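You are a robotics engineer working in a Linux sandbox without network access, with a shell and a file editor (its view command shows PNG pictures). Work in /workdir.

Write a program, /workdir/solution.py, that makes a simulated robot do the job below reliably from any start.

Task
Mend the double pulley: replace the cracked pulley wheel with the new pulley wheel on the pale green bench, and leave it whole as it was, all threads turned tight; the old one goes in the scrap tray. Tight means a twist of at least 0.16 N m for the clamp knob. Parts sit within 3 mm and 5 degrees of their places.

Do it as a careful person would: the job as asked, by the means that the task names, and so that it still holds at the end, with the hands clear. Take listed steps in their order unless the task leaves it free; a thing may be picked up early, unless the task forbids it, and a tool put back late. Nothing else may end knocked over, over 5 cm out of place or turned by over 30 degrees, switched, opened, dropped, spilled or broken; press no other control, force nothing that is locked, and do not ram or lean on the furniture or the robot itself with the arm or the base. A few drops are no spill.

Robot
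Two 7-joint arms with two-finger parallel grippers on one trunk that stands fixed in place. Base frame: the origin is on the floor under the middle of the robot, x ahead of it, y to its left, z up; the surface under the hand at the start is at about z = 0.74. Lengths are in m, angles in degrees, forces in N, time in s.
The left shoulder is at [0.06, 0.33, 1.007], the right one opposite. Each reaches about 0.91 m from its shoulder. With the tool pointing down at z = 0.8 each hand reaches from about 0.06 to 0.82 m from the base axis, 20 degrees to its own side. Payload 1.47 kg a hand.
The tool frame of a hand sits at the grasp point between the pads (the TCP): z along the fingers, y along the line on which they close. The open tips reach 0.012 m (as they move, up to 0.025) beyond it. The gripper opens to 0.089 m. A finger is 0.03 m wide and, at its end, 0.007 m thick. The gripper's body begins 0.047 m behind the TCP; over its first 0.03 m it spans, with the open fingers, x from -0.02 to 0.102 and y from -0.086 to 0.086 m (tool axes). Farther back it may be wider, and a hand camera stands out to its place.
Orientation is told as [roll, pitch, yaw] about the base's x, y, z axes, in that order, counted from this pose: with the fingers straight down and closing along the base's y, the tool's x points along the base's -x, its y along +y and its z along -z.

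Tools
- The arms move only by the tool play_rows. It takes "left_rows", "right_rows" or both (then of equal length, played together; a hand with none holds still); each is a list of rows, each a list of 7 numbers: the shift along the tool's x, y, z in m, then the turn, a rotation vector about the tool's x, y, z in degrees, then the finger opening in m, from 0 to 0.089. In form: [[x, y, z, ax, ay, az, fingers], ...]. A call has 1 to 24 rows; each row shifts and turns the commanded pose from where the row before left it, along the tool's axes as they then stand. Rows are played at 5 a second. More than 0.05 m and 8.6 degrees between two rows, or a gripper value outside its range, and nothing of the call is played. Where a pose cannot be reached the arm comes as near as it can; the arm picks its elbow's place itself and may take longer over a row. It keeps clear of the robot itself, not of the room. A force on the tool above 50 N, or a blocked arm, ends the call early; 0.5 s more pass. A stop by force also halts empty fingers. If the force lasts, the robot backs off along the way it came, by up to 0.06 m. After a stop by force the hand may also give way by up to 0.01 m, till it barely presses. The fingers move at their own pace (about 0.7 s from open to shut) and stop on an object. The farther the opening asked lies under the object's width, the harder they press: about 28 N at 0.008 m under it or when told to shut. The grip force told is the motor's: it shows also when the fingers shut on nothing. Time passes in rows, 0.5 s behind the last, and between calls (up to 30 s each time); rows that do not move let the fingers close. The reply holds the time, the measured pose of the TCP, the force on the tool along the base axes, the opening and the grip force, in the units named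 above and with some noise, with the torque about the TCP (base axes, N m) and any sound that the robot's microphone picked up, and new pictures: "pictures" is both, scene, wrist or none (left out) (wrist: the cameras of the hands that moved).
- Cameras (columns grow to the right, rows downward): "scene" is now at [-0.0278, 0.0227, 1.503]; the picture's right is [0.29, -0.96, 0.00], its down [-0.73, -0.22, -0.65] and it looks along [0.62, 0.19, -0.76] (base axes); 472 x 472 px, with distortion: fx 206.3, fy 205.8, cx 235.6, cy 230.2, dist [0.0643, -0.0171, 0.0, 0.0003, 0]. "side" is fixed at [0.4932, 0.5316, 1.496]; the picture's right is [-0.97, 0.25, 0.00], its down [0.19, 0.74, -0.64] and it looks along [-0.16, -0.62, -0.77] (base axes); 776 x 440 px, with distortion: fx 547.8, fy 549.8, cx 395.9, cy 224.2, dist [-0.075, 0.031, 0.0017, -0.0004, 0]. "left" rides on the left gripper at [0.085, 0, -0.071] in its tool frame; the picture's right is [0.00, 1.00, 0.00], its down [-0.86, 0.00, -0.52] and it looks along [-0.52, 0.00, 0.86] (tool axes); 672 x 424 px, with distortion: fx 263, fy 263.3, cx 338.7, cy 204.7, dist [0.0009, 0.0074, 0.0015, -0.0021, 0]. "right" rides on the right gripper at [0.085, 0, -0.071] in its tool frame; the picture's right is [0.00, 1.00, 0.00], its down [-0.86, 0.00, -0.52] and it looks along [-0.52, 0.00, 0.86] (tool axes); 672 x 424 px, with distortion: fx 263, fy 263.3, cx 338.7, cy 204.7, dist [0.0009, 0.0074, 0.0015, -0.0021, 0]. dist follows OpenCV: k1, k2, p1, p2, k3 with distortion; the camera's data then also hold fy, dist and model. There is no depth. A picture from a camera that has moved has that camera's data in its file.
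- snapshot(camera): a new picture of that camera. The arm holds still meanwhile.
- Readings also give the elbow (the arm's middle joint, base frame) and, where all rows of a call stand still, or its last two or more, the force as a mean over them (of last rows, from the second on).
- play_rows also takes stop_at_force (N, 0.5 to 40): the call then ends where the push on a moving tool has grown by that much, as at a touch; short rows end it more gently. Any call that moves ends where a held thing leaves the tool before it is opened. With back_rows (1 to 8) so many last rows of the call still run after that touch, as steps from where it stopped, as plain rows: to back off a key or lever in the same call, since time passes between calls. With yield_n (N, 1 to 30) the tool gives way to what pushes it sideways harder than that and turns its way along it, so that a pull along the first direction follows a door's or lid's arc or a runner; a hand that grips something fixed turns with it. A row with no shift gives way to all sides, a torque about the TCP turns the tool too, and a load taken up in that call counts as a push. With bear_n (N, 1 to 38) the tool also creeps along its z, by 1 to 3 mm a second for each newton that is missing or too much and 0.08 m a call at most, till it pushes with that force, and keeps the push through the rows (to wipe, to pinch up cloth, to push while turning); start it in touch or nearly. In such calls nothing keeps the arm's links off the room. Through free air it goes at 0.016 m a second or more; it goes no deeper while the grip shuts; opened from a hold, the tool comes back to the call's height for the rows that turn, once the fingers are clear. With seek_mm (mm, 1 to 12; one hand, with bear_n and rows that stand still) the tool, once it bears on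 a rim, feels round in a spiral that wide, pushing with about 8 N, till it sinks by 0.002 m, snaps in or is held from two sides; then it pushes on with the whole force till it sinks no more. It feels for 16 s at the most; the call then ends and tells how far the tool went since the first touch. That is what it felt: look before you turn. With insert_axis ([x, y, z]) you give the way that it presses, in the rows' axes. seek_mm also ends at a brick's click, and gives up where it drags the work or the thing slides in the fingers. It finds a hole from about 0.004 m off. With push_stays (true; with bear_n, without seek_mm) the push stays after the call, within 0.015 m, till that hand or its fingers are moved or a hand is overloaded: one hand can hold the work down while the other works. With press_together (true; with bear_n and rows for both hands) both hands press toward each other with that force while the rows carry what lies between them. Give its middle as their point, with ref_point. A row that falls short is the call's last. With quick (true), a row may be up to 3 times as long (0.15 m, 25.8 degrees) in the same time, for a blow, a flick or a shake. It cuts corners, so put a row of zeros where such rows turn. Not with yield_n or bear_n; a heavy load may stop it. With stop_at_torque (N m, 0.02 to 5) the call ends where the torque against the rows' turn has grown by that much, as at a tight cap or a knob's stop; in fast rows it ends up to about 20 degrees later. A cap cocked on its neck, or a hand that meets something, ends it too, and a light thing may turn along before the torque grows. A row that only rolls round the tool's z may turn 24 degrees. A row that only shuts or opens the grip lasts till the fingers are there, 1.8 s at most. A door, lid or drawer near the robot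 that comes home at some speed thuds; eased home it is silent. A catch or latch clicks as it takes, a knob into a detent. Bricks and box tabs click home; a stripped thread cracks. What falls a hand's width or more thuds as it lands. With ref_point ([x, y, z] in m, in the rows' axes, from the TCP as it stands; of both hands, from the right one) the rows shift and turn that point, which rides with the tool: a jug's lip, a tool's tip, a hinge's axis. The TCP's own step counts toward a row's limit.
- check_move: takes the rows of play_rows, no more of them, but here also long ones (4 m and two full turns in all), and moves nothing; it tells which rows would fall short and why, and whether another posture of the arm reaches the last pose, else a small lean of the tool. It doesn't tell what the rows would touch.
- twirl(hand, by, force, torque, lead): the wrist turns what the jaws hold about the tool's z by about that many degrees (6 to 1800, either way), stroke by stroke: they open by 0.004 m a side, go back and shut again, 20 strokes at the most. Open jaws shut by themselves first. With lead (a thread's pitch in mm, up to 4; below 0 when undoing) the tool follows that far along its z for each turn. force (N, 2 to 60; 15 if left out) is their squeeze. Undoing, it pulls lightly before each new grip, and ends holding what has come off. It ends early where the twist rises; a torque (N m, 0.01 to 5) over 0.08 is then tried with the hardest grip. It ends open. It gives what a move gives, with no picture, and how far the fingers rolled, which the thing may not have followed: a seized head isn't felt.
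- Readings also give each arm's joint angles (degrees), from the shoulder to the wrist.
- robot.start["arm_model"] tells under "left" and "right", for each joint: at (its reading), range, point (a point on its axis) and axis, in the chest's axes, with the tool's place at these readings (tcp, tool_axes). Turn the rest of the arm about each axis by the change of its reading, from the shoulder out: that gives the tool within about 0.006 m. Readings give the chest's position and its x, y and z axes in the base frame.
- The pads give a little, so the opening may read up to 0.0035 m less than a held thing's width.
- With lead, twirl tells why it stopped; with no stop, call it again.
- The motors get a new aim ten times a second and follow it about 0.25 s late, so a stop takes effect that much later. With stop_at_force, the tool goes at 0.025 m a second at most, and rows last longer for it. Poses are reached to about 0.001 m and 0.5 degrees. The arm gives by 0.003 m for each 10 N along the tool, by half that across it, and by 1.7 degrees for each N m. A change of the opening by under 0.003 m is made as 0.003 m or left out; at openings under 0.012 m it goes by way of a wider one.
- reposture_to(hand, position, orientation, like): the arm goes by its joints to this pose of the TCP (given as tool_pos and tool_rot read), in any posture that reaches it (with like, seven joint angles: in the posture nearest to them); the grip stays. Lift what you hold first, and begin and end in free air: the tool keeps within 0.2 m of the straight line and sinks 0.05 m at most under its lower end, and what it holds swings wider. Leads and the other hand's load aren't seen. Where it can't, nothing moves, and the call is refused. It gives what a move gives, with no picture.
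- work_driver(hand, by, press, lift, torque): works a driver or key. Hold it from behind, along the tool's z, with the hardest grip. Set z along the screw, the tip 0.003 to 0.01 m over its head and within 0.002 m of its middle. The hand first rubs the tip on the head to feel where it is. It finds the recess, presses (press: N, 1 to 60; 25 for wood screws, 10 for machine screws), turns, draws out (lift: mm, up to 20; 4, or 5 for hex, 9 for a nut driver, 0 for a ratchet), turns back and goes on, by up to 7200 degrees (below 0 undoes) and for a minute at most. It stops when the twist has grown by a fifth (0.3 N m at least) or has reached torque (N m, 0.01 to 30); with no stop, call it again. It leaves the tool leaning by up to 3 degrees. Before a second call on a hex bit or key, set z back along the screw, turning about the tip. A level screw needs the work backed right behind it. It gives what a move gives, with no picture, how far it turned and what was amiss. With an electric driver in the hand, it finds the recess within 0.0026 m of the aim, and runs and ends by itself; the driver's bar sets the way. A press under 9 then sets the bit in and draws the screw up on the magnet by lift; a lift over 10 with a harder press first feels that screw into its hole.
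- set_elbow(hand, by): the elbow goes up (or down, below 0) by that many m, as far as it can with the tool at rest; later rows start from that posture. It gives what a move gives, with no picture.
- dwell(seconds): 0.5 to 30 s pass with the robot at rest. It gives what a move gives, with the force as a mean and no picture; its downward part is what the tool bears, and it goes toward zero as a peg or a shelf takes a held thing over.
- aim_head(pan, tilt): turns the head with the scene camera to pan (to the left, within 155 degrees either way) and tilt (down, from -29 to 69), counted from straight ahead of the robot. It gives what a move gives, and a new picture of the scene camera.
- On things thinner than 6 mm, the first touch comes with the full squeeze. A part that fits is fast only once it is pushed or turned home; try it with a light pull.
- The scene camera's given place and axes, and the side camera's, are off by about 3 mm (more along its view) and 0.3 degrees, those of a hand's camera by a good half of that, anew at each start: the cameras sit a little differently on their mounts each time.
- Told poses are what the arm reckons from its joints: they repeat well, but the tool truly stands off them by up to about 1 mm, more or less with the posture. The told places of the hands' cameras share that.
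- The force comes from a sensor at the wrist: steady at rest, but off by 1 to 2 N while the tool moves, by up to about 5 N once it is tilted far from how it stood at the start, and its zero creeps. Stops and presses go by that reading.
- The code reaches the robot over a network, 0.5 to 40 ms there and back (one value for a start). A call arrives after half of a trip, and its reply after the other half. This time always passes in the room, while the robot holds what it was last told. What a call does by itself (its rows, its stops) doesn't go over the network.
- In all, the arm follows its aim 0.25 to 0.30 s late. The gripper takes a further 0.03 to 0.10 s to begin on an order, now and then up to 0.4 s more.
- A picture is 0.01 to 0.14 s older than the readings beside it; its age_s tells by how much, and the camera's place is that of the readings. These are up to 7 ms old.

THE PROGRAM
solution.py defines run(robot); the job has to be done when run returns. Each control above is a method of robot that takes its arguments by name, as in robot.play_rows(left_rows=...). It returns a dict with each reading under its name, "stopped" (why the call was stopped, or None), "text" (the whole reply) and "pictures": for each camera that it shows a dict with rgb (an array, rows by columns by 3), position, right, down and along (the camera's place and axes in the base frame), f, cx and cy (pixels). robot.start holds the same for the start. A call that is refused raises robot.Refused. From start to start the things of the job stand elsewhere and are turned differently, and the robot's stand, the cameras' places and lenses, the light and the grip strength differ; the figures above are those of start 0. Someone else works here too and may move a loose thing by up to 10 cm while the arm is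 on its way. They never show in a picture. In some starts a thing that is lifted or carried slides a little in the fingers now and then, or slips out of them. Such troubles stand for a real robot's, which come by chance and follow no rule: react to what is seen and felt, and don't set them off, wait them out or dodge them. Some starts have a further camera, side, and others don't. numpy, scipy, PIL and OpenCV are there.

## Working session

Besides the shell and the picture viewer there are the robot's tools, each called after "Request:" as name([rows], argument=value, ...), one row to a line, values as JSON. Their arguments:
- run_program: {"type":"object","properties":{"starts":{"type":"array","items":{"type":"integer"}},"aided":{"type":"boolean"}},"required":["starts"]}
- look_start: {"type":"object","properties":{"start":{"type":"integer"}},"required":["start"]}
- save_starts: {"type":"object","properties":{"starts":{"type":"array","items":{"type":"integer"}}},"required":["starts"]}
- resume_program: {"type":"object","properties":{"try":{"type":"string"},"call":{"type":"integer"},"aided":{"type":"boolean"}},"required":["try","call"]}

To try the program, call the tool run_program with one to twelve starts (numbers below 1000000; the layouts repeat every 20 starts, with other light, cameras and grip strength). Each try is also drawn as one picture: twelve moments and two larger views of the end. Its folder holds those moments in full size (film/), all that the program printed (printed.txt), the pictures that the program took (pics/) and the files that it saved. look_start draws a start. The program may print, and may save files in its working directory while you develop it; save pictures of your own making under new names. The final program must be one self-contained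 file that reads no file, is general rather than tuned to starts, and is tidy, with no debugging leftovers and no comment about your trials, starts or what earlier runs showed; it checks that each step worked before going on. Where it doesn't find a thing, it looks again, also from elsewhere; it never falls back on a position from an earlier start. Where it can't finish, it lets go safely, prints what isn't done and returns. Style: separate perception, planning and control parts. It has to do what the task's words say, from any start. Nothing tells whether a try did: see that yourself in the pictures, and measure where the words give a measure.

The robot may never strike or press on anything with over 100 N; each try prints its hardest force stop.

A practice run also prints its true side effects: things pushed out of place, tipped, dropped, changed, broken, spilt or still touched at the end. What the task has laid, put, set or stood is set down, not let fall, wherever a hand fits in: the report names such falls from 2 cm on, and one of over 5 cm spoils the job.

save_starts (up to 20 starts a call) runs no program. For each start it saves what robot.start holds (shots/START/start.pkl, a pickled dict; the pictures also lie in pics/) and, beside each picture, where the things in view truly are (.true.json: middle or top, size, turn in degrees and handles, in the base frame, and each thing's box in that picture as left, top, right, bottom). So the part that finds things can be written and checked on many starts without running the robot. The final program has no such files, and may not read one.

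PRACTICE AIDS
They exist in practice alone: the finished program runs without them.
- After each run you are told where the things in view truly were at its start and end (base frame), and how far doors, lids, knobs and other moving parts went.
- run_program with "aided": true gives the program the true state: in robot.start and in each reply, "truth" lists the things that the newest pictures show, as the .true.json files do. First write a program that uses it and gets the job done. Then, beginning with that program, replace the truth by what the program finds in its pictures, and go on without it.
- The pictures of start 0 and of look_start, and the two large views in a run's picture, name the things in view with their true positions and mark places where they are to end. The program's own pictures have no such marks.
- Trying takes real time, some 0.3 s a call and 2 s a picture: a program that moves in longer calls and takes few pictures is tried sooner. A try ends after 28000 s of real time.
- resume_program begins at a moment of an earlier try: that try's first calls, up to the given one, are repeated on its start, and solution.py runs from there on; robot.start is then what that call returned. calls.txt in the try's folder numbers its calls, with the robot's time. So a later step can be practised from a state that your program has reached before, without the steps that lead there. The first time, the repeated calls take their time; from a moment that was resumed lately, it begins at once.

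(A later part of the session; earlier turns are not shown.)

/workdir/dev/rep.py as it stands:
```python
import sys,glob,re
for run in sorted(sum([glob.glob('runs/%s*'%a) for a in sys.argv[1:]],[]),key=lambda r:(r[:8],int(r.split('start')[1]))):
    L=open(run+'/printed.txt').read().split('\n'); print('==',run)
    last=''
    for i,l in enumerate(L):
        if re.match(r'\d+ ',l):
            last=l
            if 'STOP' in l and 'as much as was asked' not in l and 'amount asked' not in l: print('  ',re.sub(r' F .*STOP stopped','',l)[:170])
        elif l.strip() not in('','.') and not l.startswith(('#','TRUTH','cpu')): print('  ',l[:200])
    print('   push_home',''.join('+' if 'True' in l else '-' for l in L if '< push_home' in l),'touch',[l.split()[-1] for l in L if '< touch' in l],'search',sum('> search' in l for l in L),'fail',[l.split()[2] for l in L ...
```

Request:
run_program(starts=[31], aided=true)

```text
start 31: the program ran to its end; ended at 814 s after 496 calls; force stops 0; side effects: none; picture: runs/014_start31/film.png
truly, at the start (base frame, m): cover plate middle [0.52, -0.02, 0.802], turned -90.0 degrees; pulley wheel middle [0.52, 0.02, 0.779], turned -90.0 degrees; pulley wheel middle [0.359, -0.071, 0.749], turned -177.0 degrees; clamp knob middle [0.52, 0.02, 0.817], turned -90.0 degrees; clamp knob middle [0.52, -0.06, 0.817], turned -90.0 degrees; cracked pulley wheel middle [0.52, -0.06, 0.779], turned -90.0 degrees; scrap tray top [0.426, -0.248, 0.744], turned -87.0 degrees; ribbed roller middle [0.402, -0.375, 0.768], turned -90.0 degrees; ribbed roller middle [0.48, -0.375, 0.768], turned -90.0 degrees; scrap tray middle [0.426, -0.248, 0.755], turned -87.0 degrees; smooth roller middle [0.558, -0.375, 0.768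], turned -90.0 degrees; knobbly roller middle [0.402, -0.445, 0.768], turned -90.0 degrees; knobbly roller middle [0.48, -0.445, 0.768], turned -90.0 degrees; ribbed roller middle [0.558, -0.445, 0.768], turned -90.0 degrees; ribbed roller middle [0.402, -0.515, 0.768], turned -90.0 degrees; knobbly roller middle [0.48, -0.515, 0.768], turned -90.0 degrees
truly, at the end (base frame, m): cover plate middle [0.521, -0.02, 0.802], turned -90.0 degrees; pulley wheel middle [0.52, 0.02, 0.779], turned -90.0 degrees; pulley wheel middle [0.52, -0.06, 0.779], turned -177.0 degrees; clamp knob middle [0.52, 0.02, 0.817], turned -20.0 degrees; clamp knob middle [0.52, -0.06, 0.817], turned -20.0 degrees; cracked pulley wheel middle [0.425, -0.247, 0.753], turned -87.0 degrees; scrap tray top [0.426, -0.248, 0.744], turned -87.0 degrees; knobbly roller middle [0.402, -0.445, 0.768], turned -90.0 degrees; ribbed roller middle [0.402, -0.375, 0.768], turned -90.0 degrees; ribbed roller middle [0.402, -0.515, 0.768], turned -90.0 degrees; knobbly roller middle [0.48, -0.445, 0.768], turned -90.0 degrees; ribbed roller middle [0.48, -0.375, 0.768], turned -90.0 degrees; knobbly roller middle [0.48, -0.515, 0.768], turned -90.0 degrees; scrap tray middle [0.426, -0.248, 0.755], turned -87.0 degrees; ribbed roller middle [0.558, -0.445, 0.768], turned -90.0 degrees; smooth roller middle [0.558, -0.375, 0.768], turned -90.0 degrees
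                                                                                                                                                                                                                                                                                                                                                                                                                                                                                                                                                                                                                                                                                                                                                                                                                                                                                                                                                                                                                                                                                                                                                                                                                                                                                                                                                                                                                                                                                                                                                                                                                                                                                                                                                                                                                                                                                                                                                                                                                                                                                                                                                                                                                                                                                                                                                                                                                                                                                                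                                                                                                  .
```

```bash
cd /workdir && python dev/rep.py 014
```

```text
== runs/014_start31
   A clamp knob is down and tight, at 0.24 N m.
   A clamp knob is down and tight, at 0.24 N m.
   The pulley is mended.
   push_home +++++ touch ['0.0004', '-0.0006', '0.0002', '0.0004'] search 0 fail [] sag [0.0, 1.0, 0.0, 0.5, 0.5] tight ['0.23', '0.24']
```

Request:
run_program(starts=[21,23,24,25,26,29,30,37,38,16], aided=true)

```text
start 21: the program ran to its end; ended at 811 s after 508 calls; force stops 0; side effects: none; picture: runs/015_start21/film.png
truly, at the start (base frame, m): cover plate middle [0.57, 0.13, 0.802], turned -90.0 degrees; pulley wheel middle [0.57, 0.17, 0.779], turned -90.0 degrees; pulley wheel middle [0.495, 0.296, 0.749], turned -116.0 degrees; clamp knob middle [0.57, 0.17, 0.817], turned -90.0 degrees; clamp knob middle [0.57, 0.09, 0.817], turned -90.0 degrees; cracked pulley wheel middle [0.57, 0.09, 0.779], turned -90.0 degrees; scrap tray top [0.557, -0.079, 0.744], turned -106.0 degrees; ribbed roller middle [0.452, -0.225, 0.768], turned -90.0 degrees; ribbed roller middle [0.53, -0.225, 0.768], turned -90.0 degrees; scrap tray middle [0.557, -0.079, 0.755], turned -106.0 degrees; knobbly roller middle [0.452, -0.295, 0.768], turned -90.0 degrees; smooth roller middle [0.608, -0.225, 0.768], turned -90.0 degrees; knobbly roller middle [0.53, -0.295, 0.768], turned -90.0 degrees; ribbed roller middle [0.608, -0.295, 0.768], turned -90.0 degrees; ribbed roller middle [0.452, -0.365, 0.768], turned -90.0 degrees; knobbly roller middle [0.53, -0.365, 0.768], turned -90.0 degrees
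truly, at the end (base frame, m): cover plate middle [0.57, 0.13, 0.802], turned -90.0 degrees; pulley wheel middle [0.57, 0.17, 0.779], turned -90.0 degrees; pulley wheel middle [0.57, 0.09, 0.779], turned -116.0 degrees; clamp knob middle [0.57, 0.17, 0.817], turned -21.0 degrees; clamp knob middle [0.57, 0.09, 0.817], turned -21.0 degrees; cracked pulley wheel middle [0.557, -0.076, 0.753], turned -107.0 degrees; scrap tray top [0.557, -0.079, 0.744], turned -106.0 degrees; ribbed roller middle [0.452, -0.365, 0.768], turned -90.0 degrees; keeper rail middle [0.37, -0.53, 0.747], turned -92.0 degrees; knobbly roller middle [0.452, -0.295, 0.768], turned -90.0 degrees; keeper rail middle [0.422, -0.53, 0.747], turned -88.0 degrees; knobbly roller middle [0.53, -0.365, 0.768], turned -90.0 degrees; ribbed roller middle [0.452, -0.225, 0.768], turned -90.0 degrees; knobbly roller middle [0.53, -0.295, 0.768], turned -90.0 degrees; roller frame middle [0.565, -0.53, 0.766], turned -90.0 degrees; ribbed roller middle [0.53, -0.225, 0.768], turned -90.0 degrees
                                                                                                                                                                                                                                                                                                                                                                                                                                                                                                                                                                                                                                                                                                                                                                                                                                                                                                                                                                                                                                                                                                                                                                                                                                                                                                                                                                            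                                                                                                                                                                                                                                                                                                                                                                                                                                                                                                                                                                                                                                                                                                                                                                                                                                                                                                                                                                                                                                                                                                                                                                                                                      .

start 23: the program ran to its end; ended at 834 s after 492 calls; force stops 0; side effects: none; picture: runs/015_start23/film.png
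truly, at the start (base frame, m): cover plate middle [0.52, 0.08, 0.802], turned -90.0 degrees; pulley wheel middle [0.52, 0.12, 0.779], turned -90.0 degrees; pulley wheel middle [0.457, 0.269, 0.749], turned -55.0 degrees; clamp knob middle [0.52, 0.12, 0.817], turned -90.0 degrees; clamp knob middle [0.52, 0.04, 0.817], turned -90.0 degrees; cracked pulley wheel middle [0.52, 0.04, 0.779], turned -90.0 degrees; scrap tray top [0.486, -0.154, 0.744], turned -86.0 degrees; scrap tray middle [0.486, -0.154, 0.755], turned -86.0 degrees; ribbed roller middle [0.48, -0.275, 0.768], turned -90.0 degrees; ribbed roller middle [0.402, -0.275, 0.768], turned -90.0 degrees; smooth roller middle [0.558, -0.275, 0.768], turned -90.0 degrees; knobbly roller middle [0.48, -0.345, 0.768], turned -90.0 degrees; knobbly roller middle [0.402, -0.345, 0.768], turned -90.0 degrees; ribbed roller middle [0.558, -0.345, 0.768], turned -90.0 degrees; knobbly roller middle [0.48, -0.415, 0.768], turned -90.0 degrees; ribbed roller middle [0.402, -0.415, 0.768], turned -90.0 degrees
truly, at the end (base frame, m): cover plate middle [0.52, 0.08, 0.802], turned -90.0 degrees; pulley wheel middle [0.52, 0.12, 0.779], turned -90.0 degrees; pulley wheel middle [0.52, 0.041, 0.779], turned -54.0 degrees; clamp knob middle [0.52, 0.12, 0.817], turned -21.0 degrees; clamp knob middle [0.52, 0.04, 0.817], turned -20.0 degrees; cracked pulley wheel middle [0.484, -0.155, 0.753], turned -86.0 degrees; scrap tray top [0.486, -0.154, 0.744], turned -86.0 degrees; ribbed roller middle [0.402, -0.415, 0.768], turned -90.0 degrees; knobbly roller middle [0.402, -0.345, 0.768], turned -90.0 degrees; knobbly roller middle [0.48, -0.415, 0.768], turned -90.0 degrees; ribbed roller middle [0.402, -0.275, 0.768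], turned -90.0 degrees; knobbly roller middle [0.48, -0.345, 0.768], turned -90.0 degrees; keeper rail middle [0.32, -0.58, 0.747], turned -92.0 degrees; keeper rail middle [0.372, -0.58, 0.747], turned -88.0 degrees; ribbed roller middle [0.48, -0.275, 0.768], turned -90.0 degrees; knobbly roller middle [0.558, -0.415, 0.768], turned -90.0 degrees
                                                                                                                                                                                                                                                                                                                                                                                                                                                                                                                                                                                                                                                                                                                                                                                                                                                                                                                                                                                                                                                                                                                                                                                                                                                                                                                                                                                                                                                                                                                                                                                                                                                                                                                                                                                                                                                                                                                                                                                                                                                                                                                                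                                                                                                                                                                                                                                                                                                                                                                                                                                                                  .

start 24: the program ran to its end; ended at 825 s after 497 calls; force stops 0; side effects: none; picture: runs/015_start24/film.png
truly, at the start (base frame, m): cover plate middle [0.52, 0.13, 0.802], turned -90.0 degrees; pulley wheel middle [0.52, 0.17, 0.779], turned -90.0 degrees; pulley wheel middle [0.425, 0.282, 0.749], turned 126.0 degrees; clamp knob middle [0.52, 0.17, 0.817], turned -90.0 degrees; clamp knob middle [0.52, 0.09, 0.817], turned -90.0 degrees; cracked pulley wheel middle [0.52, 0.09, 0.779], turned -90.0 degrees; scrap tray top [0.456, -0.08, 0.744], turned -99.0 degrees; scrap tray middle [0.456, -0.08, 0.755], turned -99.0 degrees; ribbed roller middle [0.402, -0.225, 0.768], turned -90.0 degrees; ribbed roller middle [0.48, -0.225, 0.768], turned -90.0 degrees; knobbly roller middle [0.402, -0.295, 0.768], turned -90.0 degrees; smooth roller middle [0.558, -0.225, 0.768], turned -90.0 degrees; leaflet middle [0.688, 0.056, 0.873], turned -94.0 degrees; knobbly roller middle [0.48, -0.295, 0.768], turned -90.0 degrees
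truly, at the end (base frame, m): cover plate middle [0.52, 0.13, 0.802], turned -90.0 degrees; pulley wheel middle [0.52, 0.17, 0.779], turned -90.0 degrees; pulley wheel middle [0.52, 0.09, 0.779], turned 126.0 degrees; clamp knob middle [0.52, 0.17, 0.817], turned -19.0 degrees; clamp knob middle [0.52, 0.09, 0.817], turned -21.0 degrees; cracked pulley wheel middle [0.456, -0.076, 0.753], turned -100.0 degrees; scrap tray top [0.456, -0.08, 0.744], turned -99.0 degrees; ribbed roller middle [0.402, -0.365, 0.768], turned -90.0 degrees; knobbly roller middle [0.402, -0.295, 0.768], turned -90.0 degrees; knobbly roller middle [0.48, -0.365, 0.768], turned -90.0 degrees; keeper rail middle [0.32, -0.53, 0.747], turned -92.0 degrees; keeper rail middle [0.372, -0.53, 0.747], turned -88.0 degrees; knobbly roller middle [0.48, -0.295, 0.768], turned -90.0 degrees; ribbed roller middle [0.402, -0.225, 0.768], turned -90.0 degrees; roller frame middle [0.515, -0.53, 0.766], turned -90.0 degrees; knobbly roller middle [0.558, -0.365, 0.768], turned -90.0 degrees
truly, parts that move: light switch rocker turns from -7 (shut) to 7 (open) degrees: 7 at the start, 7 to 7 on the way, 7 at the end
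                                                                                                                                                                                                                                                                                                                                                                                                                                                                                                                                                                                                                                                                                                                                                                                                                                                                                                                                                                                                                                                                                                                                                                                                                                                                                                                                                                                                                                                                                                                                                                                                                                                                                                                                                                                                                                                                                                                                                                                                                                                                                                                                                                                                                                                                                                                                                                                                                                                                                                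                                                                                                  .

start 25: the program ran to its end; ended at 872 s after 550 calls; force stops 0; side effects: none; picture: runs/015_start25/film.png
truly, at the start (base frame, m): cover plate middle [0.47, 0.08, 0.802], turned -90.0 degrees; pulley wheel middle [0.47, 0.12, 0.779], turned -90.0 degrees; pulley wheel middle [0.366, -0.01, 0.749], turned 79.0 degrees; clamp knob middle [0.47, 0.12, 0.817], turned -90.0 degrees; clamp knob middle [0.47, 0.04, 0.817], turned -90.0 degrees; cracked pulley wheel middle [0.47, 0.04, 0.779], turned -90.0 degrees; scrap tray top [0.443, -0.13, 0.744], turned -77.0 degrees; leaflet middle [0.636, 0.023, 0.873], turned -92.0 degrees; ribbed roller middle [0.352, -0.275, 0.768], turned -90.0 degrees; scrap tray middle [0.443, -0.13, 0.755], turned -77.0 degrees; ribbed roller middle [0.43, -0.275, 0.768], turned -90.0 degrees; smooth roller middle [0.508, -0.275, 0.768], turned -90.0 degrees; knobbly roller middle [0.352, -0.345, 0.768], turned -90.0 degrees; knobbly roller middle [0.43, -0.345, 0.768], turned -90.0 degrees; ribbed roller middle [0.508, -0.345, 0.768], turned -90.0 degrees; light switch rocker middle [0.783, 0.1, 1.143], turned to 7.0 degrees (shut -7.0, open 7.0)
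truly, at the end (base frame, m): cover plate middle [0.471, 0.081, 0.802], turned -90.0 degrees; pulley wheel middle [0.47, 0.12, 0.779], turned -90.0 degrees; pulley wheel middle [0.47, 0.04, 0.779], turned 129.0 degrees; clamp knob middle [0.47, 0.12, 0.817], turned -21.0 degrees; clamp knob middle [0.47, 0.04, 0.817], turned -21.0 degrees; cracked pulley wheel middle [0.443, -0.132, 0.753], turned -78.0 degrees; scrap tray top [0.443, -0.13, 0.744], turned -77.0 degrees; ribbed roller middle [0.352, -0.415, 0.768], turned -90.0 degrees; knobbly roller middle [0.352, -0.345, 0.768], turned -90.0 degrees; knobbly roller middle [0.43, -0.415, 0.768], turned -90.0 degrees; knobbly roller middle [0.43, -0.345, 0.768], turned -90.0 degrees; ribbed roller middle [0.352, -0.275, 0.768], turned -90.0 degrees; ribbed roller middle [0.43, -0.275, 0.768], turned -90.0 degrees; knobbly roller middle [0.508, -0.415, 0.768], turned -90.0 degrees; ribbed roller middle [0.508, -0.345, 0.768], turned -90.0 degrees; keeper rail middle [0.322, -0.58, 0.747], turned -88.0 degrees
truly, parts that move: light switch rocker turns from -7 (shut) to 7 (open) degrees: 7 at the start, 7 to 7 on the way, 7 at the end
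                                                                                                                                                                                                                                                                                                                                                                                                                                                                                                                                                                                                                                                                                                                                                                                                                                                                                                                                                                                                                                                                                                                                                                                                                                                                                                                                                                                                                                                                                                                                                                                                                                                                                                                                                                                                                                                                                                                                                                                                                                                                                                                                                                                                                                                                                                                                                                                                                                                                                                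                                                                                                  .

start 26: the program ran to its end; ended at 841 s after 518 calls; force stops 0; side effects: none; picture: runs/015_start26/film.png
truly, at the start (base frame, m): cover plate middle [0.47, 0.13, 0.802], turned -90.0 degrees; pulley wheel middle [0.47, 0.17, 0.779], turned -90.0 degrees; pulley wheel middle [0.413, 0.309, 0.749], turned -126.0 degrees; clamp knob middle [0.47, 0.17, 0.817], turned -90.0 degrees; clamp knob middle [0.47, 0.09, 0.817], turned -90.0 degrees; cracked pulley wheel middle [0.47, 0.09, 0.779], turned -90.0 degrees; scrap tray top [0.388, -0.079, 0.744], turned -72.0 degrees; leaflet middle [0.668, 0.041, 0.873], turned -92.0 degrees; scrap tray middle [0.388, -0.079, 0.755], turned -72.0 degrees; light switch rocker middle [0.784, 0.15, 1.143], turned to 7.0 degrees (shut -7.0, open 7.0); ribbed roller middle [0.43, -0.225, 0.768], turned -90.0 degrees; smooth roller middle [0.508, -0.225, 0.768], turned -90.0 degrees; ribbed roller middle [0.352, -0.225, 0.768], turned -90.0 degrees; knobbly roller middle [0.43, -0.295, 0.768], turned -90.0 degrees; ribbed roller middle [0.508, -0.295, 0.768], turned -90.0 degrees; knobbly roller middle [0.352, -0.295, 0.768], turned -90.0 degrees
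truly, at the end (base frame, m): cover plate middle [0.47, 0.129, 0.802], turned -90.0 degrees; pulley wheel middle [0.47, 0.17, 0.779], turned -90.0 degrees; pulley wheel middle [0.47, 0.09, 0.779], turned -125.0 degrees; clamp knob middle [0.47, 0.17, 0.817], turned -21.0 degrees; clamp knob middle [0.47, 0.09, 0.817], turned -20.0 degrees; cracked pulley wheel middle [0.388, -0.078, 0.753], turned -73.0 degrees; scrap tray top [0.389, -0.079, 0.744], turned -72.0 degrees; ribbed roller middle [0.352, -0.365, 0.768], turned -90.0 degrees; knobbly roller middle [0.43, -0.365, 0.768], turned -90.0 degrees; knobbly roller middle [0.352, -0.295, 0.768], turned -90.0 degrees; knobbly roller middle [0.43, -0.295, 0.768], turned -90.0 degrees; keeper rail middle [0.322, -0.53, 0.747], turned -88.0 degrees; keeper rail middle [0.27, -0.53, 0.747], turned -92.0 degrees; knobbly roller middle [0.508, -0.365, 0.768], turned -90.0 degrees; roller frame middle [0.465, -0.53, 0.766], turned -90.0 degrees; ribbed roller middle [0.352, -0.225, 0.768], turned -90.0 degrees
truly, parts that move: light switch rocker turns from -7 (shut) to 7 (open) degrees: 7 at the start, 7 to 7 on the way, 7 at the end
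                                                                                                                                                                                                                                                                                                                                                                                                                                                                                                                                                                                                                                                                                                                                                                                                                                                                                                                                                                                                                                                                                                                                                                                                                                                                                                                                                                                                                                                                                                                                                                                                                                                                                                                                                                                                                                                                                                                                                                                                                                                                                                                                                                                                                                                                                                                                                                                                                                                                                                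                                                                                                  .

start 29: the program ran to its end; ended at 839 s after 515 calls; force stops 0; side effects: none; picture: runs/015_start29/film.png
truly, at the start (base frame, m): cover plate middle [0.57, 0.08, 0.802], turned -90.0 degrees; pulley wheel middle [0.57, 0.12, 0.779], turned -90.0 degrees; pulley wheel middle [0.587, 0.323, 0.749], turned 83.0 degrees; clamp knob middle [0.57, 0.12, 0.817], turned -90.0 degrees; clamp knob middle [0.57, 0.04, 0.817], turned -90.0 degrees; cracked pulley wheel middle [0.57, 0.04, 0.779], turned -90.0 degrees; scrap tray top [0.405, -0.031, 0.744], turned -102.0 degrees; ribbed roller middle [0.452, -0.275, 0.768], turned -90.0 degrees; scrap tray middle [0.405, -0.031, 0.755], turned -102.0 degrees; ribbed roller middle [0.53, -0.275, 0.768], turned -90.0 degrees; knobbly roller middle [0.452, -0.345, 0.768], turned -90.0 degrees; knobbly roller middle [0.53, -0.345, 0.768], turned -90.0 degrees; leaflet middle [0.734, 0.032, 0.873], turned -93.0 degrees; smooth roller middle [0.608, -0.275, 0.768], turned -90.0 degrees; ribbed roller middle [0.452, -0.415, 0.768], turned -90.0 degrees; ribbed roller middle [0.608, -0.345, 0.768], turned -90.0 degrees
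truly, at the end (base frame, m): cover plate middle [0.57, 0.08, 0.802], turned -90.0 degrees; pulley wheel middle [0.57, 0.12, 0.779], turned -90.0 degrees; pulley wheel middle [0.57, 0.04, 0.779], turned 83.0 degrees; clamp knob middle [0.57, 0.12, 0.817], turned -19.0 degrees; clamp knob middle [0.57, 0.04, 0.817], turned -20.0 degrees; cracked pulley wheel middle [0.406, -0.028, 0.753], turned -102.0 degrees; scrap tray top [0.405, -0.031, 0.744], turned -102.0 degrees; ribbed roller middle [0.452, -0.415, 0.768], turned -90.0 degrees; knobbly roller middle [0.452, -0.345, 0.768], turned -90.0 degrees; ribbed roller middle [0.452, -0.275, 0.768], turned -90.0 degrees; knobbly roller middle [0.53, -0.415, 0.768], turned -90.0 degrees; keeper rail middle [0.37, -0.58, 0.747], turned -92.0 degrees; knobbly roller middle [0.53, -0.345, 0.768], turned -90.0 degrees; keeper rail middle [0.422, -0.58, 0.747], turned -88.0 degrees; ribbed roller middle [0.53, -0.275, 0.768], turned -90.0 degrees; knobbly roller middle [0.608, -0.415, 0.768], turned -90.0 degrees
truly, parts that move: light switch rocker turns from -7 (shut) to 7 (open) degrees: 7 at the start, 7 to 7 on the way, 7 at the end
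                                                                                                                                                                                                                                                                                                                                                                                                                                                                                                                                                                                                                                                                                                                                                                                                                                                                                                                                                                                                                                                                                                                                                                                                                                                                                                                                                                                                                                                                                                                                                                                                                                                                                                                                                                                                                                                                                                                                                                                                                                                                                                                                                                                                                                                                                                                                                                                                                                                                                                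                                                                                                  .

start 30: the program ran to its end; ended at 376 s after 232 calls; force stops 0; side effects: none; picture: runs/015_start30/film.png
truly, at the start (base frame, m): cover plate middle [0.52, 0.13, 0.802], turned -90.0 degrees; pulley wheel middle [0.52, 0.17, 0.779], turned -90.0 degrees; pulley wheel middle [0.545, 0.306, 0.749], turned -99.0 degrees; clamp knob middle [0.52, 0.17, 0.817], turned -90.0 degrees; clamp knob middle [0.52, 0.09, 0.817], turned -90.0 degrees; cracked pulley wheel middle [0.52, 0.09, 0.779], turned -90.0 degrees; scrap tray top [0.455, -0.047, 0.744], turned -120.0 degrees; leaflet middle [0.732, 0.133, 0.873], turned -91.0 degrees; ribbed roller middle [0.402, -0.225, 0.768], turned -90.0 degrees; light switch rocker middle [0.834, 0.15, 1.143], turned to 7.0 degrees (shut -7.0, open 7.0); scrap tray middle [0.455, -0.047, 0.755], turned -120.0 degrees; ribbed roller middle [0.48, -0.225, 0.768], turned -90.0 degrees; knobbly roller middle [0.402, -0.295, 0.768], turned -90.0 degrees; smooth roller middle [0.558, -0.225, 0.768], turned -90.0 degrees; knobbly roller middle [0.48, -0.295, 0.768], turned -90.0 degrees; ribbed roller middle [0.558, -0.295, 0.768], turned -90.0 degrees
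truly, at the end (base frame, m): cover plate middle [0.44, 0.131, 0.744], turned -91.0 degrees; pulley wheel middle [0.52, 0.17, 0.779], turned -90.0 degrees; brass spacer middle [0.52, 0.17, 0.793], turned -90.0 degrees; pulley wheel middle [0.545, 0.306, 0.749], turned -99.0 degrees; brass spacer middle [0.52, 0.09, 0.793], turned -90.0 degrees; clamp knob middle [0.413, 0.21, 0.75], turned -30.0 degrees; clamp knob middle [0.289, 0.098, 0.752], turned 65.0 degrees; cracked pulley wheel middle [0.52, 0.09, 0.779], turned -90.0 degrees; scrap tray top [0.455, -0.047, 0.744], turned -120.0 degrees; ribbed roller middle [0.402, -0.365, 0.768], turned -90.0 degrees; knobbly roller middle [0.402, -0.295, 0.768], turned -90.0 degrees; knobbly roller middle [0.48, -0.365, 0.768], turned -90.0 degrees; keeper rail middle [0.32, -0.53, 0.747], turned -92.0 degrees; keeper rail middle [0.372, -0.53, 0.747], turned -88.0 degrees; knobbly roller middle [0.48, -0.295, 0.768], turned -90.0 degrees; ribbed roller middle [0.402, -0.225, 0.768], turned -90.0 degrees
truly, parts that move: light switch rocker turns from -7 (shut) to 7 (open) degrees: 7 at the start, 7 to 7 on the way, 7 at the end
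                                                                                                                                                                                                                                                                                                                                                                                                                                                                                                                                                                                                                                                                                                                                                                                                                                                                                                                                                                                                                                                                                                                                                                                                                                                                                                                                                                                                                                                                                                                                                                                                                                                                                                                                                                                                                                                                                                                                                                                                                                                                                                                                                                                                                                                                                                                                                                                                                                                                                                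                                                                                                  .

start 37: the program ran to its end; ended at 829 s after 512 calls; force stops 0; side effects: none; picture: runs/015_start37/film.png
truly, at the start (base frame, m): cover plate middle [0.47, 0.08, 0.802], turned -90.0 degrees; pulley wheel middle [0.47, 0.12, 0.779], turned -90.0 degrees; pulley wheel middle [0.481, 0.262, 0.749], turned 55.0 degrees; clamp knob middle [0.47, 0.12, 0.817], turned -90.0 degrees; clamp knob middle [0.47, 0.04, 0.817], turned -90.0 degrees; cracked pulley wheel middle [0.47, 0.04, 0.779], turned -90.0 degrees; scrap tray top [0.346, 0.193, 0.744], turned 22.0 degrees; ribbed roller middle [0.352, -0.275, 0.768], turned -90.0 degrees; ribbed roller middle [0.43, -0.275, 0.768], turned -90.0 degrees; scrap tray middle [0.346, 0.193, 0.755], turned 22.0 degrees; smooth roller middle [0.508, -0.275, 0.768], turned -90.0 degrees; leaflet middle [0.673, -0.011, 0.873], turned -84.0 degrees; knobbly roller middle [0.352, -0.345, 0.768], turned -90.0 degrees; knobbly roller middle [0.43, -0.345, 0.768], turned -90.0 degrees; ribbed roller middle [0.508, -0.345, 0.768], turned -90.0 degrees; light switch rocker middle [0.783, 0.1, 1.143], turned to 7.0 degrees (shut -7.0, open 7.0)
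truly, at the end (base frame, m): cover plate middle [0.471, 0.08, 0.802], turned -90.0 degrees; pulley wheel middle [0.47, 0.12, 0.779], turned -90.0 degrees; pulley wheel middle [0.47, 0.04, 0.779], turned 35.0 degrees; clamp knob middle [0.47, 0.12, 0.817], turned 40.0 degrees; clamp knob middle [0.47, 0.04, 0.817], turned -19.0 degrees; cracked pulley wheel middle [0.347, 0.193, 0.753], turned -159.0 degrees; scrap tray top [0.346, 0.193, 0.744], turned 22.0 degrees; ribbed roller middle [0.352, -0.415, 0.768], turned -90.0 degrees; knobbly roller middle [0.352, -0.345, 0.768], turned -90.0 degrees; knobbly roller middle [0.43, -0.415, 0.768], turned -90.0 degrees; knobbly roller middle [0.43, -0.345, 0.768], turned -90.0 degrees; ribbed roller middle [0.352, -0.275, 0.768], turned -90.0 degrees; ribbed roller middle [0.43, -0.275, 0.768], turned -90.0 degrees; knobbly roller middle [0.508, -0.415, 0.768], turned -90.0 degrees; scrap tray middle [0.346, 0.193, 0.755], turned 22.0 degrees; ribbed roller middle [0.508, -0.345, 0.768], turned -90.0 degrees
truly, parts that move: light switch rocker turns from -7 (shut) to 7 (open) degrees: 7 at the start, 7 to 7 on the way, 7 at the end
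                                                                                                                                                                                                                                                                                                                                                                                                                                                                                                                                                                                                                                                                                                                                                                                                                                                                                                                                                                                                                                                                                                                                                                                                                                                                                                                                                                                                                                                                                                                                                                                                                                                                                                                                                                                                                                                                                                                                                                                                                                                                                                                                                                                                                                                                                                                                                                                                                                                                                                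                                                                                                  .

start 38: the program ran to its end; ended at 821 s after 512 calls; force stops 0; side effects: none; picture: runs/015_start38/film.png
truly, at the start (base frame, m): cover plate middle [0.47, 0.08, 0.802], turned -90.0 degrees; pulley wheel middle [0.47, 0.12, 0.779], turned -90.0 degrees; pulley wheel middle [0.475, 0.262, 0.749], turned 130.0 degrees; clamp knob middle [0.47, 0.12, 0.817], turned -90.0 degrees; clamp knob middle [0.47, 0.04, 0.817], turned -90.0 degrees; cracked pulley wheel middle [0.47, 0.04, 0.779], turned -90.0 degrees; scrap tray top [0.349, -0.113, 0.744], turned -81.0 degrees; scrap tray middle [0.349, -0.113, 0.755], turned -81.0 degrees; ribbed roller middle [0.43, -0.275, 0.768], turned -90.0 degrees; smooth roller middle [0.508, -0.275, 0.768], turned -90.0 degrees; ribbed roller middle [0.352, -0.275, 0.768], turned -90.0 degrees; knobbly roller middle [0.43, -0.345, 0.768], turned -90.0 degrees; leaflet middle [0.684, 0.063, 0.873], turned -90.0 degrees; ribbed roller middle [0.508, -0.345, 0.768], turned -90.0 degrees; knobbly roller middle [0.352, -0.345, 0.768], turned -90.0 degrees; light switch rocker middle [0.784, 0.1, 1.143], turned to 7.0 degrees (shut -7.0, open 7.0)
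truly, at the end (base frame, m): cover plate middle [0.47, 0.081, 0.802], turned -90.0 degrees; pulley wheel middle [0.47, 0.12, 0.779], turned -90.0 degrees; pulley wheel middle [0.47, 0.04, 0.779], turned 130.0 degrees; clamp knob middle [0.47, 0.12, 0.817], turned -18.0 degrees; clamp knob middle [0.47, 0.04, 0.817], turned -20.0 degrees; cracked pulley wheel middle [0.349, -0.114, 0.753], turned -82.0 degrees; scrap tray top [0.349, -0.113, 0.744], turned -81.0 degrees; ribbed roller middle [0.352, -0.415, 0.768], turned -90.0 degrees; knobbly roller middle [0.352, -0.345, 0.768], turned -90.0 degrees; knobbly roller middle [0.43, -0.415, 0.768], turned -90.0 degrees; knobbly roller middle [0.43, -0.345, 0.768], turned -90.0 degrees; ribbed roller middle [0.352, -0.275, 0.768], turned -90.0 degrees; ribbed roller middle [0.43, -0.275, 0.768], turned -90.0 degrees; knobbly roller middle [0.508, -0.415, 0.768], turned -90.0 degrees; ribbed roller middle [0.508, -0.345, 0.768], turned -90.0 degrees; keeper rail middle [0.322, -0.58, 0.747], turned -88.0 degrees
truly, parts that move: light switch rocker turns from -7 (shut) to 7 (open) degrees: 7 at the start, 7 to 7 on the way, 7 at the end
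                                                                                                                                                                                                                                                                                                                                                                                                                                                                                                                                                                                                                                                                                                                                                                                                                                                                                                                                                                                                                                                                                                                                                                                                                                                                                                                                                                                                                                                                                                                                                                                                                                                                                                                                                                                                                                                                                                                                                                                                                                                                                                                                                                                                                                                                                                                                                                                                                                                                                                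                                                                                                  .

start 16: the program ran to its end; ended at 860 s after 537 calls; force stops 0; side effects: none; picture: runs/015_start16/film.png
truly, at the start (base frame, m): cover plate middle [0.57, 0.03, 0.802], turned -90.0 degrees; pulley wheel middle [0.57, 0.07, 0.779], turned -90.0 degrees; pulley wheel middle [0.491, 0.203, 0.749], turned 174.0 degrees; clamp knob middle [0.57, 0.07, 0.817], turned -90.0 degrees; clamp knob middle [0.57, -0.01, 0.817], turned -90.0 degrees; cracked pulley wheel middle [0.57, -0.01, 0.779], turned -90.0 degrees; scrap tray top [0.52, -0.197, 0.744], turned -76.0 degrees; ribbed roller middle [0.452, -0.325, 0.768], turned -90.0 degrees; scrap tray middle [0.52, -0.197, 0.755], turned -76.0 degrees; ribbed roller middle [0.53, -0.325, 0.768], turned -90.0 degrees; knobbly roller middle [0.452, -0.395, 0.768], turned -90.0 degrees; knobbly roller middle [0.53, -0.395, 0.768], turned -90.0 degrees; smooth roller middle [0.608, -0.325, 0.768], turned -90.0 degrees; ribbed roller middle [0.452, -0.465, 0.768], turned -90.0 degrees; ribbed roller middle [0.608, -0.395, 0.768], turned -90.0 degrees; knobbly roller middle [0.53, -0.465, 0.768], turned -90.0 degrees
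truly, at the end (base frame, m): cover plate middle [0.57, 0.03, 0.802], turned -90.0 degrees; pulley wheel middle [0.57, 0.07, 0.779], turned -90.0 degrees; pulley wheel middle [0.57, -0.009, 0.779], turned 174.0 degrees; clamp knob middle [0.57, 0.07, 0.817], turned 39.0 degrees; clamp knob middle [0.57, -0.01, 0.817], turned -20.0 degrees; cracked pulley wheel middle [0.523, -0.202, 0.753], turned -71.0 degrees; scrap tray top [0.52, -0.197, 0.744], turned -76.0 degrees; knobbly roller middle [0.452, -0.395, 0.768], turned -90.0 degrees; ribbed roller middle [0.452, -0.465, 0.768], turned -90.0 degrees; ribbed roller middle [0.452, -0.325, 0.768], turned -90.0 degrees; knobbly roller middle [0.53, -0.395, 0.768], turned -90.0 degrees; knobbly roller middle [0.53, -0.465, 0.768], turned -90.0 degrees; ribbed roller middle [0.53, -0.325, 0.768], turned -90.0 degrees; keeper rail middle [0.37, -0.63, 0.747], turned -92.0 degrees; keeper rail middle [0.422, -0.63, 0.747], turned -88.0 degrees; ribbed roller middle [0.608, -0.395, 0.768], turned -90.0 degrees
                                                                                                                                                                                                                                                                                                                                                                                                                                                                                                                                                                                                                                                                                                                                                                                                                                                                                                                                                                                                                                                                                                                                                                                                                                                                                                                                                                            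                                                                                                                                                                                                                                                                                                                                                                                                                                                                                                                                                                                                                                                                                                                                                                                                                                                                                                                                                                                                                                                                                                                                                                                                                      .
```

```bash
cd /workdir && python dev/rep.py 015 | grep -v "is down and tight"
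```

```text
== runs/015_start16
   181 play t_rows=7 _force=25 t 293.9 [0.57, 0.0301, 0.8583] [0.1, -0.3, 89.9] in row 7 (left hand): the held thing left the tool; the commanded pose is now the measured o 
   The cover plate slipped out of the fingers.
   192 play t_rows=7 t 307.1 [0.4501, 0.0305, 0.8713] [-0.1, 0.0, 89.9] in row 5 (left hand): the held thing left the tool; the commanded pose is now the measured o 
   The cover plate slipped out of the fingers.
   The pulley is mended.
   push_home +++++ touch ['-0.0001', '-0.0007', '0.0001', '0.0002'] search 1 fail [] sag [0.0, 0.0, 0.0, 1.5, 1.5] tight ['0.23', '0.22']
== runs/015_start21
   The pulley is mended.
   push_home +++++ touch ['-0.0002', '-0.0006', '0.0000', '-0.0002'] search 0 fail [] sag [0.0, 0.5, 0.0, 0.5, 1.0] tight ['0.23', '0.26']
== runs/015_start23
   The pulley is mended.
   push_home +++++ touch ['-0.0001', '-0.0007', '0.0001', '0.0000'] search 0 fail [] sag [0.0, 0.5, 0.0, 0.0, 0.5] tight ['0.23', '0.23']
== runs/015_start24
   The pulley is mended.
   push_home +++++ touch ['-0.0003', '-0.0007', '0.0001', '0.0002'] search 0 fail [] sag [0.5, 1.5, 0.0, 1.5, 1.5] tight ['0.23', '0.23']
== runs/015_start25
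   293 play t_rows=8 t 463.2 [0.2832, 0.0777, 0.8439] [0.1, 0.0, 89.8] in row 6 (left hand): the held thing left the tool; the commanded pose is now the measured o 
   The cover plate slipped out of the fingers.
   The pulley is mended.
   push_home +++++ touch ['0.0001', '-0.0006', '-0.0003', '-0.0002'] search 0 fail [] sag [0.5, 1.0, 0.0, 0.5, 1.0] tight ['0.22', '0.25']
== runs/015_start26
   The pulley is mended.
   push_home +++++ touch ['-0.0002', '-0.0006', '0.0002', '0.0003'] search 0 fail [] sag [1.0, 1.0, 0.0, 1.5, 1.0] tight ['0.23', '0.23']
== runs/015_start29
   282 play t_rows=8 t 454.4 [0.38, 0.1294, 0.7812] [0.0, -0.1, 89.2] in row 1 (left hand): the held thing left the tool; the commanded pose is now the measured o 
   The cover plate slipped out of the fingers.
   The pulley is mended.
   push_home +++++ touch ['-0.0001', '-0.0005', '-0.0002', '0.0001'] search 0 fail [] sag [0.5, 0.0, 0.0, 0.0, 1.5] tight ['0.22', '0.22']
== runs/015_start30
   183 play t_rows=7 t 311.6 [0.3783, 0.1294, 0.8711] [-0.3, 0.2, 89.8] in row 6 (left hand): the held thing left the tool; the commanded pose is now the measured o 
   The cover plate slipped out of the fingers.
   Stopped: the cover plate could not be gripped. Not done: take off the knobs, the plate and the spacer; lay the cracked wheel in the tray; fit the new wheel; put back the spacer and the plate; screw bo
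   push_home  touch ['-0.0003'] search 0 fail ['close_on', 'take_loose', 'close_on', 'take_loose', 'close_on', 'take_loose', 'close_on', 'take_loose', 'close_on', 'take_loose'] sag [] tight []
== runs/015_start37
   The pulley is mended.
   push_home +++++ touch ['-0.0002', '-0.0013', '-0.0006', '-0.0004'] search 0 fail ['take_loose'] sag [0.5, 0.5, 0.0, 2.0, 2.0] tight ['0.22', '0.25']
== runs/015_start38
   The pulley is mended.
   push_home +++++ touch ['-0.0002', '-0.0005', '-0.0001', '-0.0002'] search 0 fail [] sag [0.0, 0.5, 0.0, 0.5, 0.5] tight ['0.22', '0.22']
```

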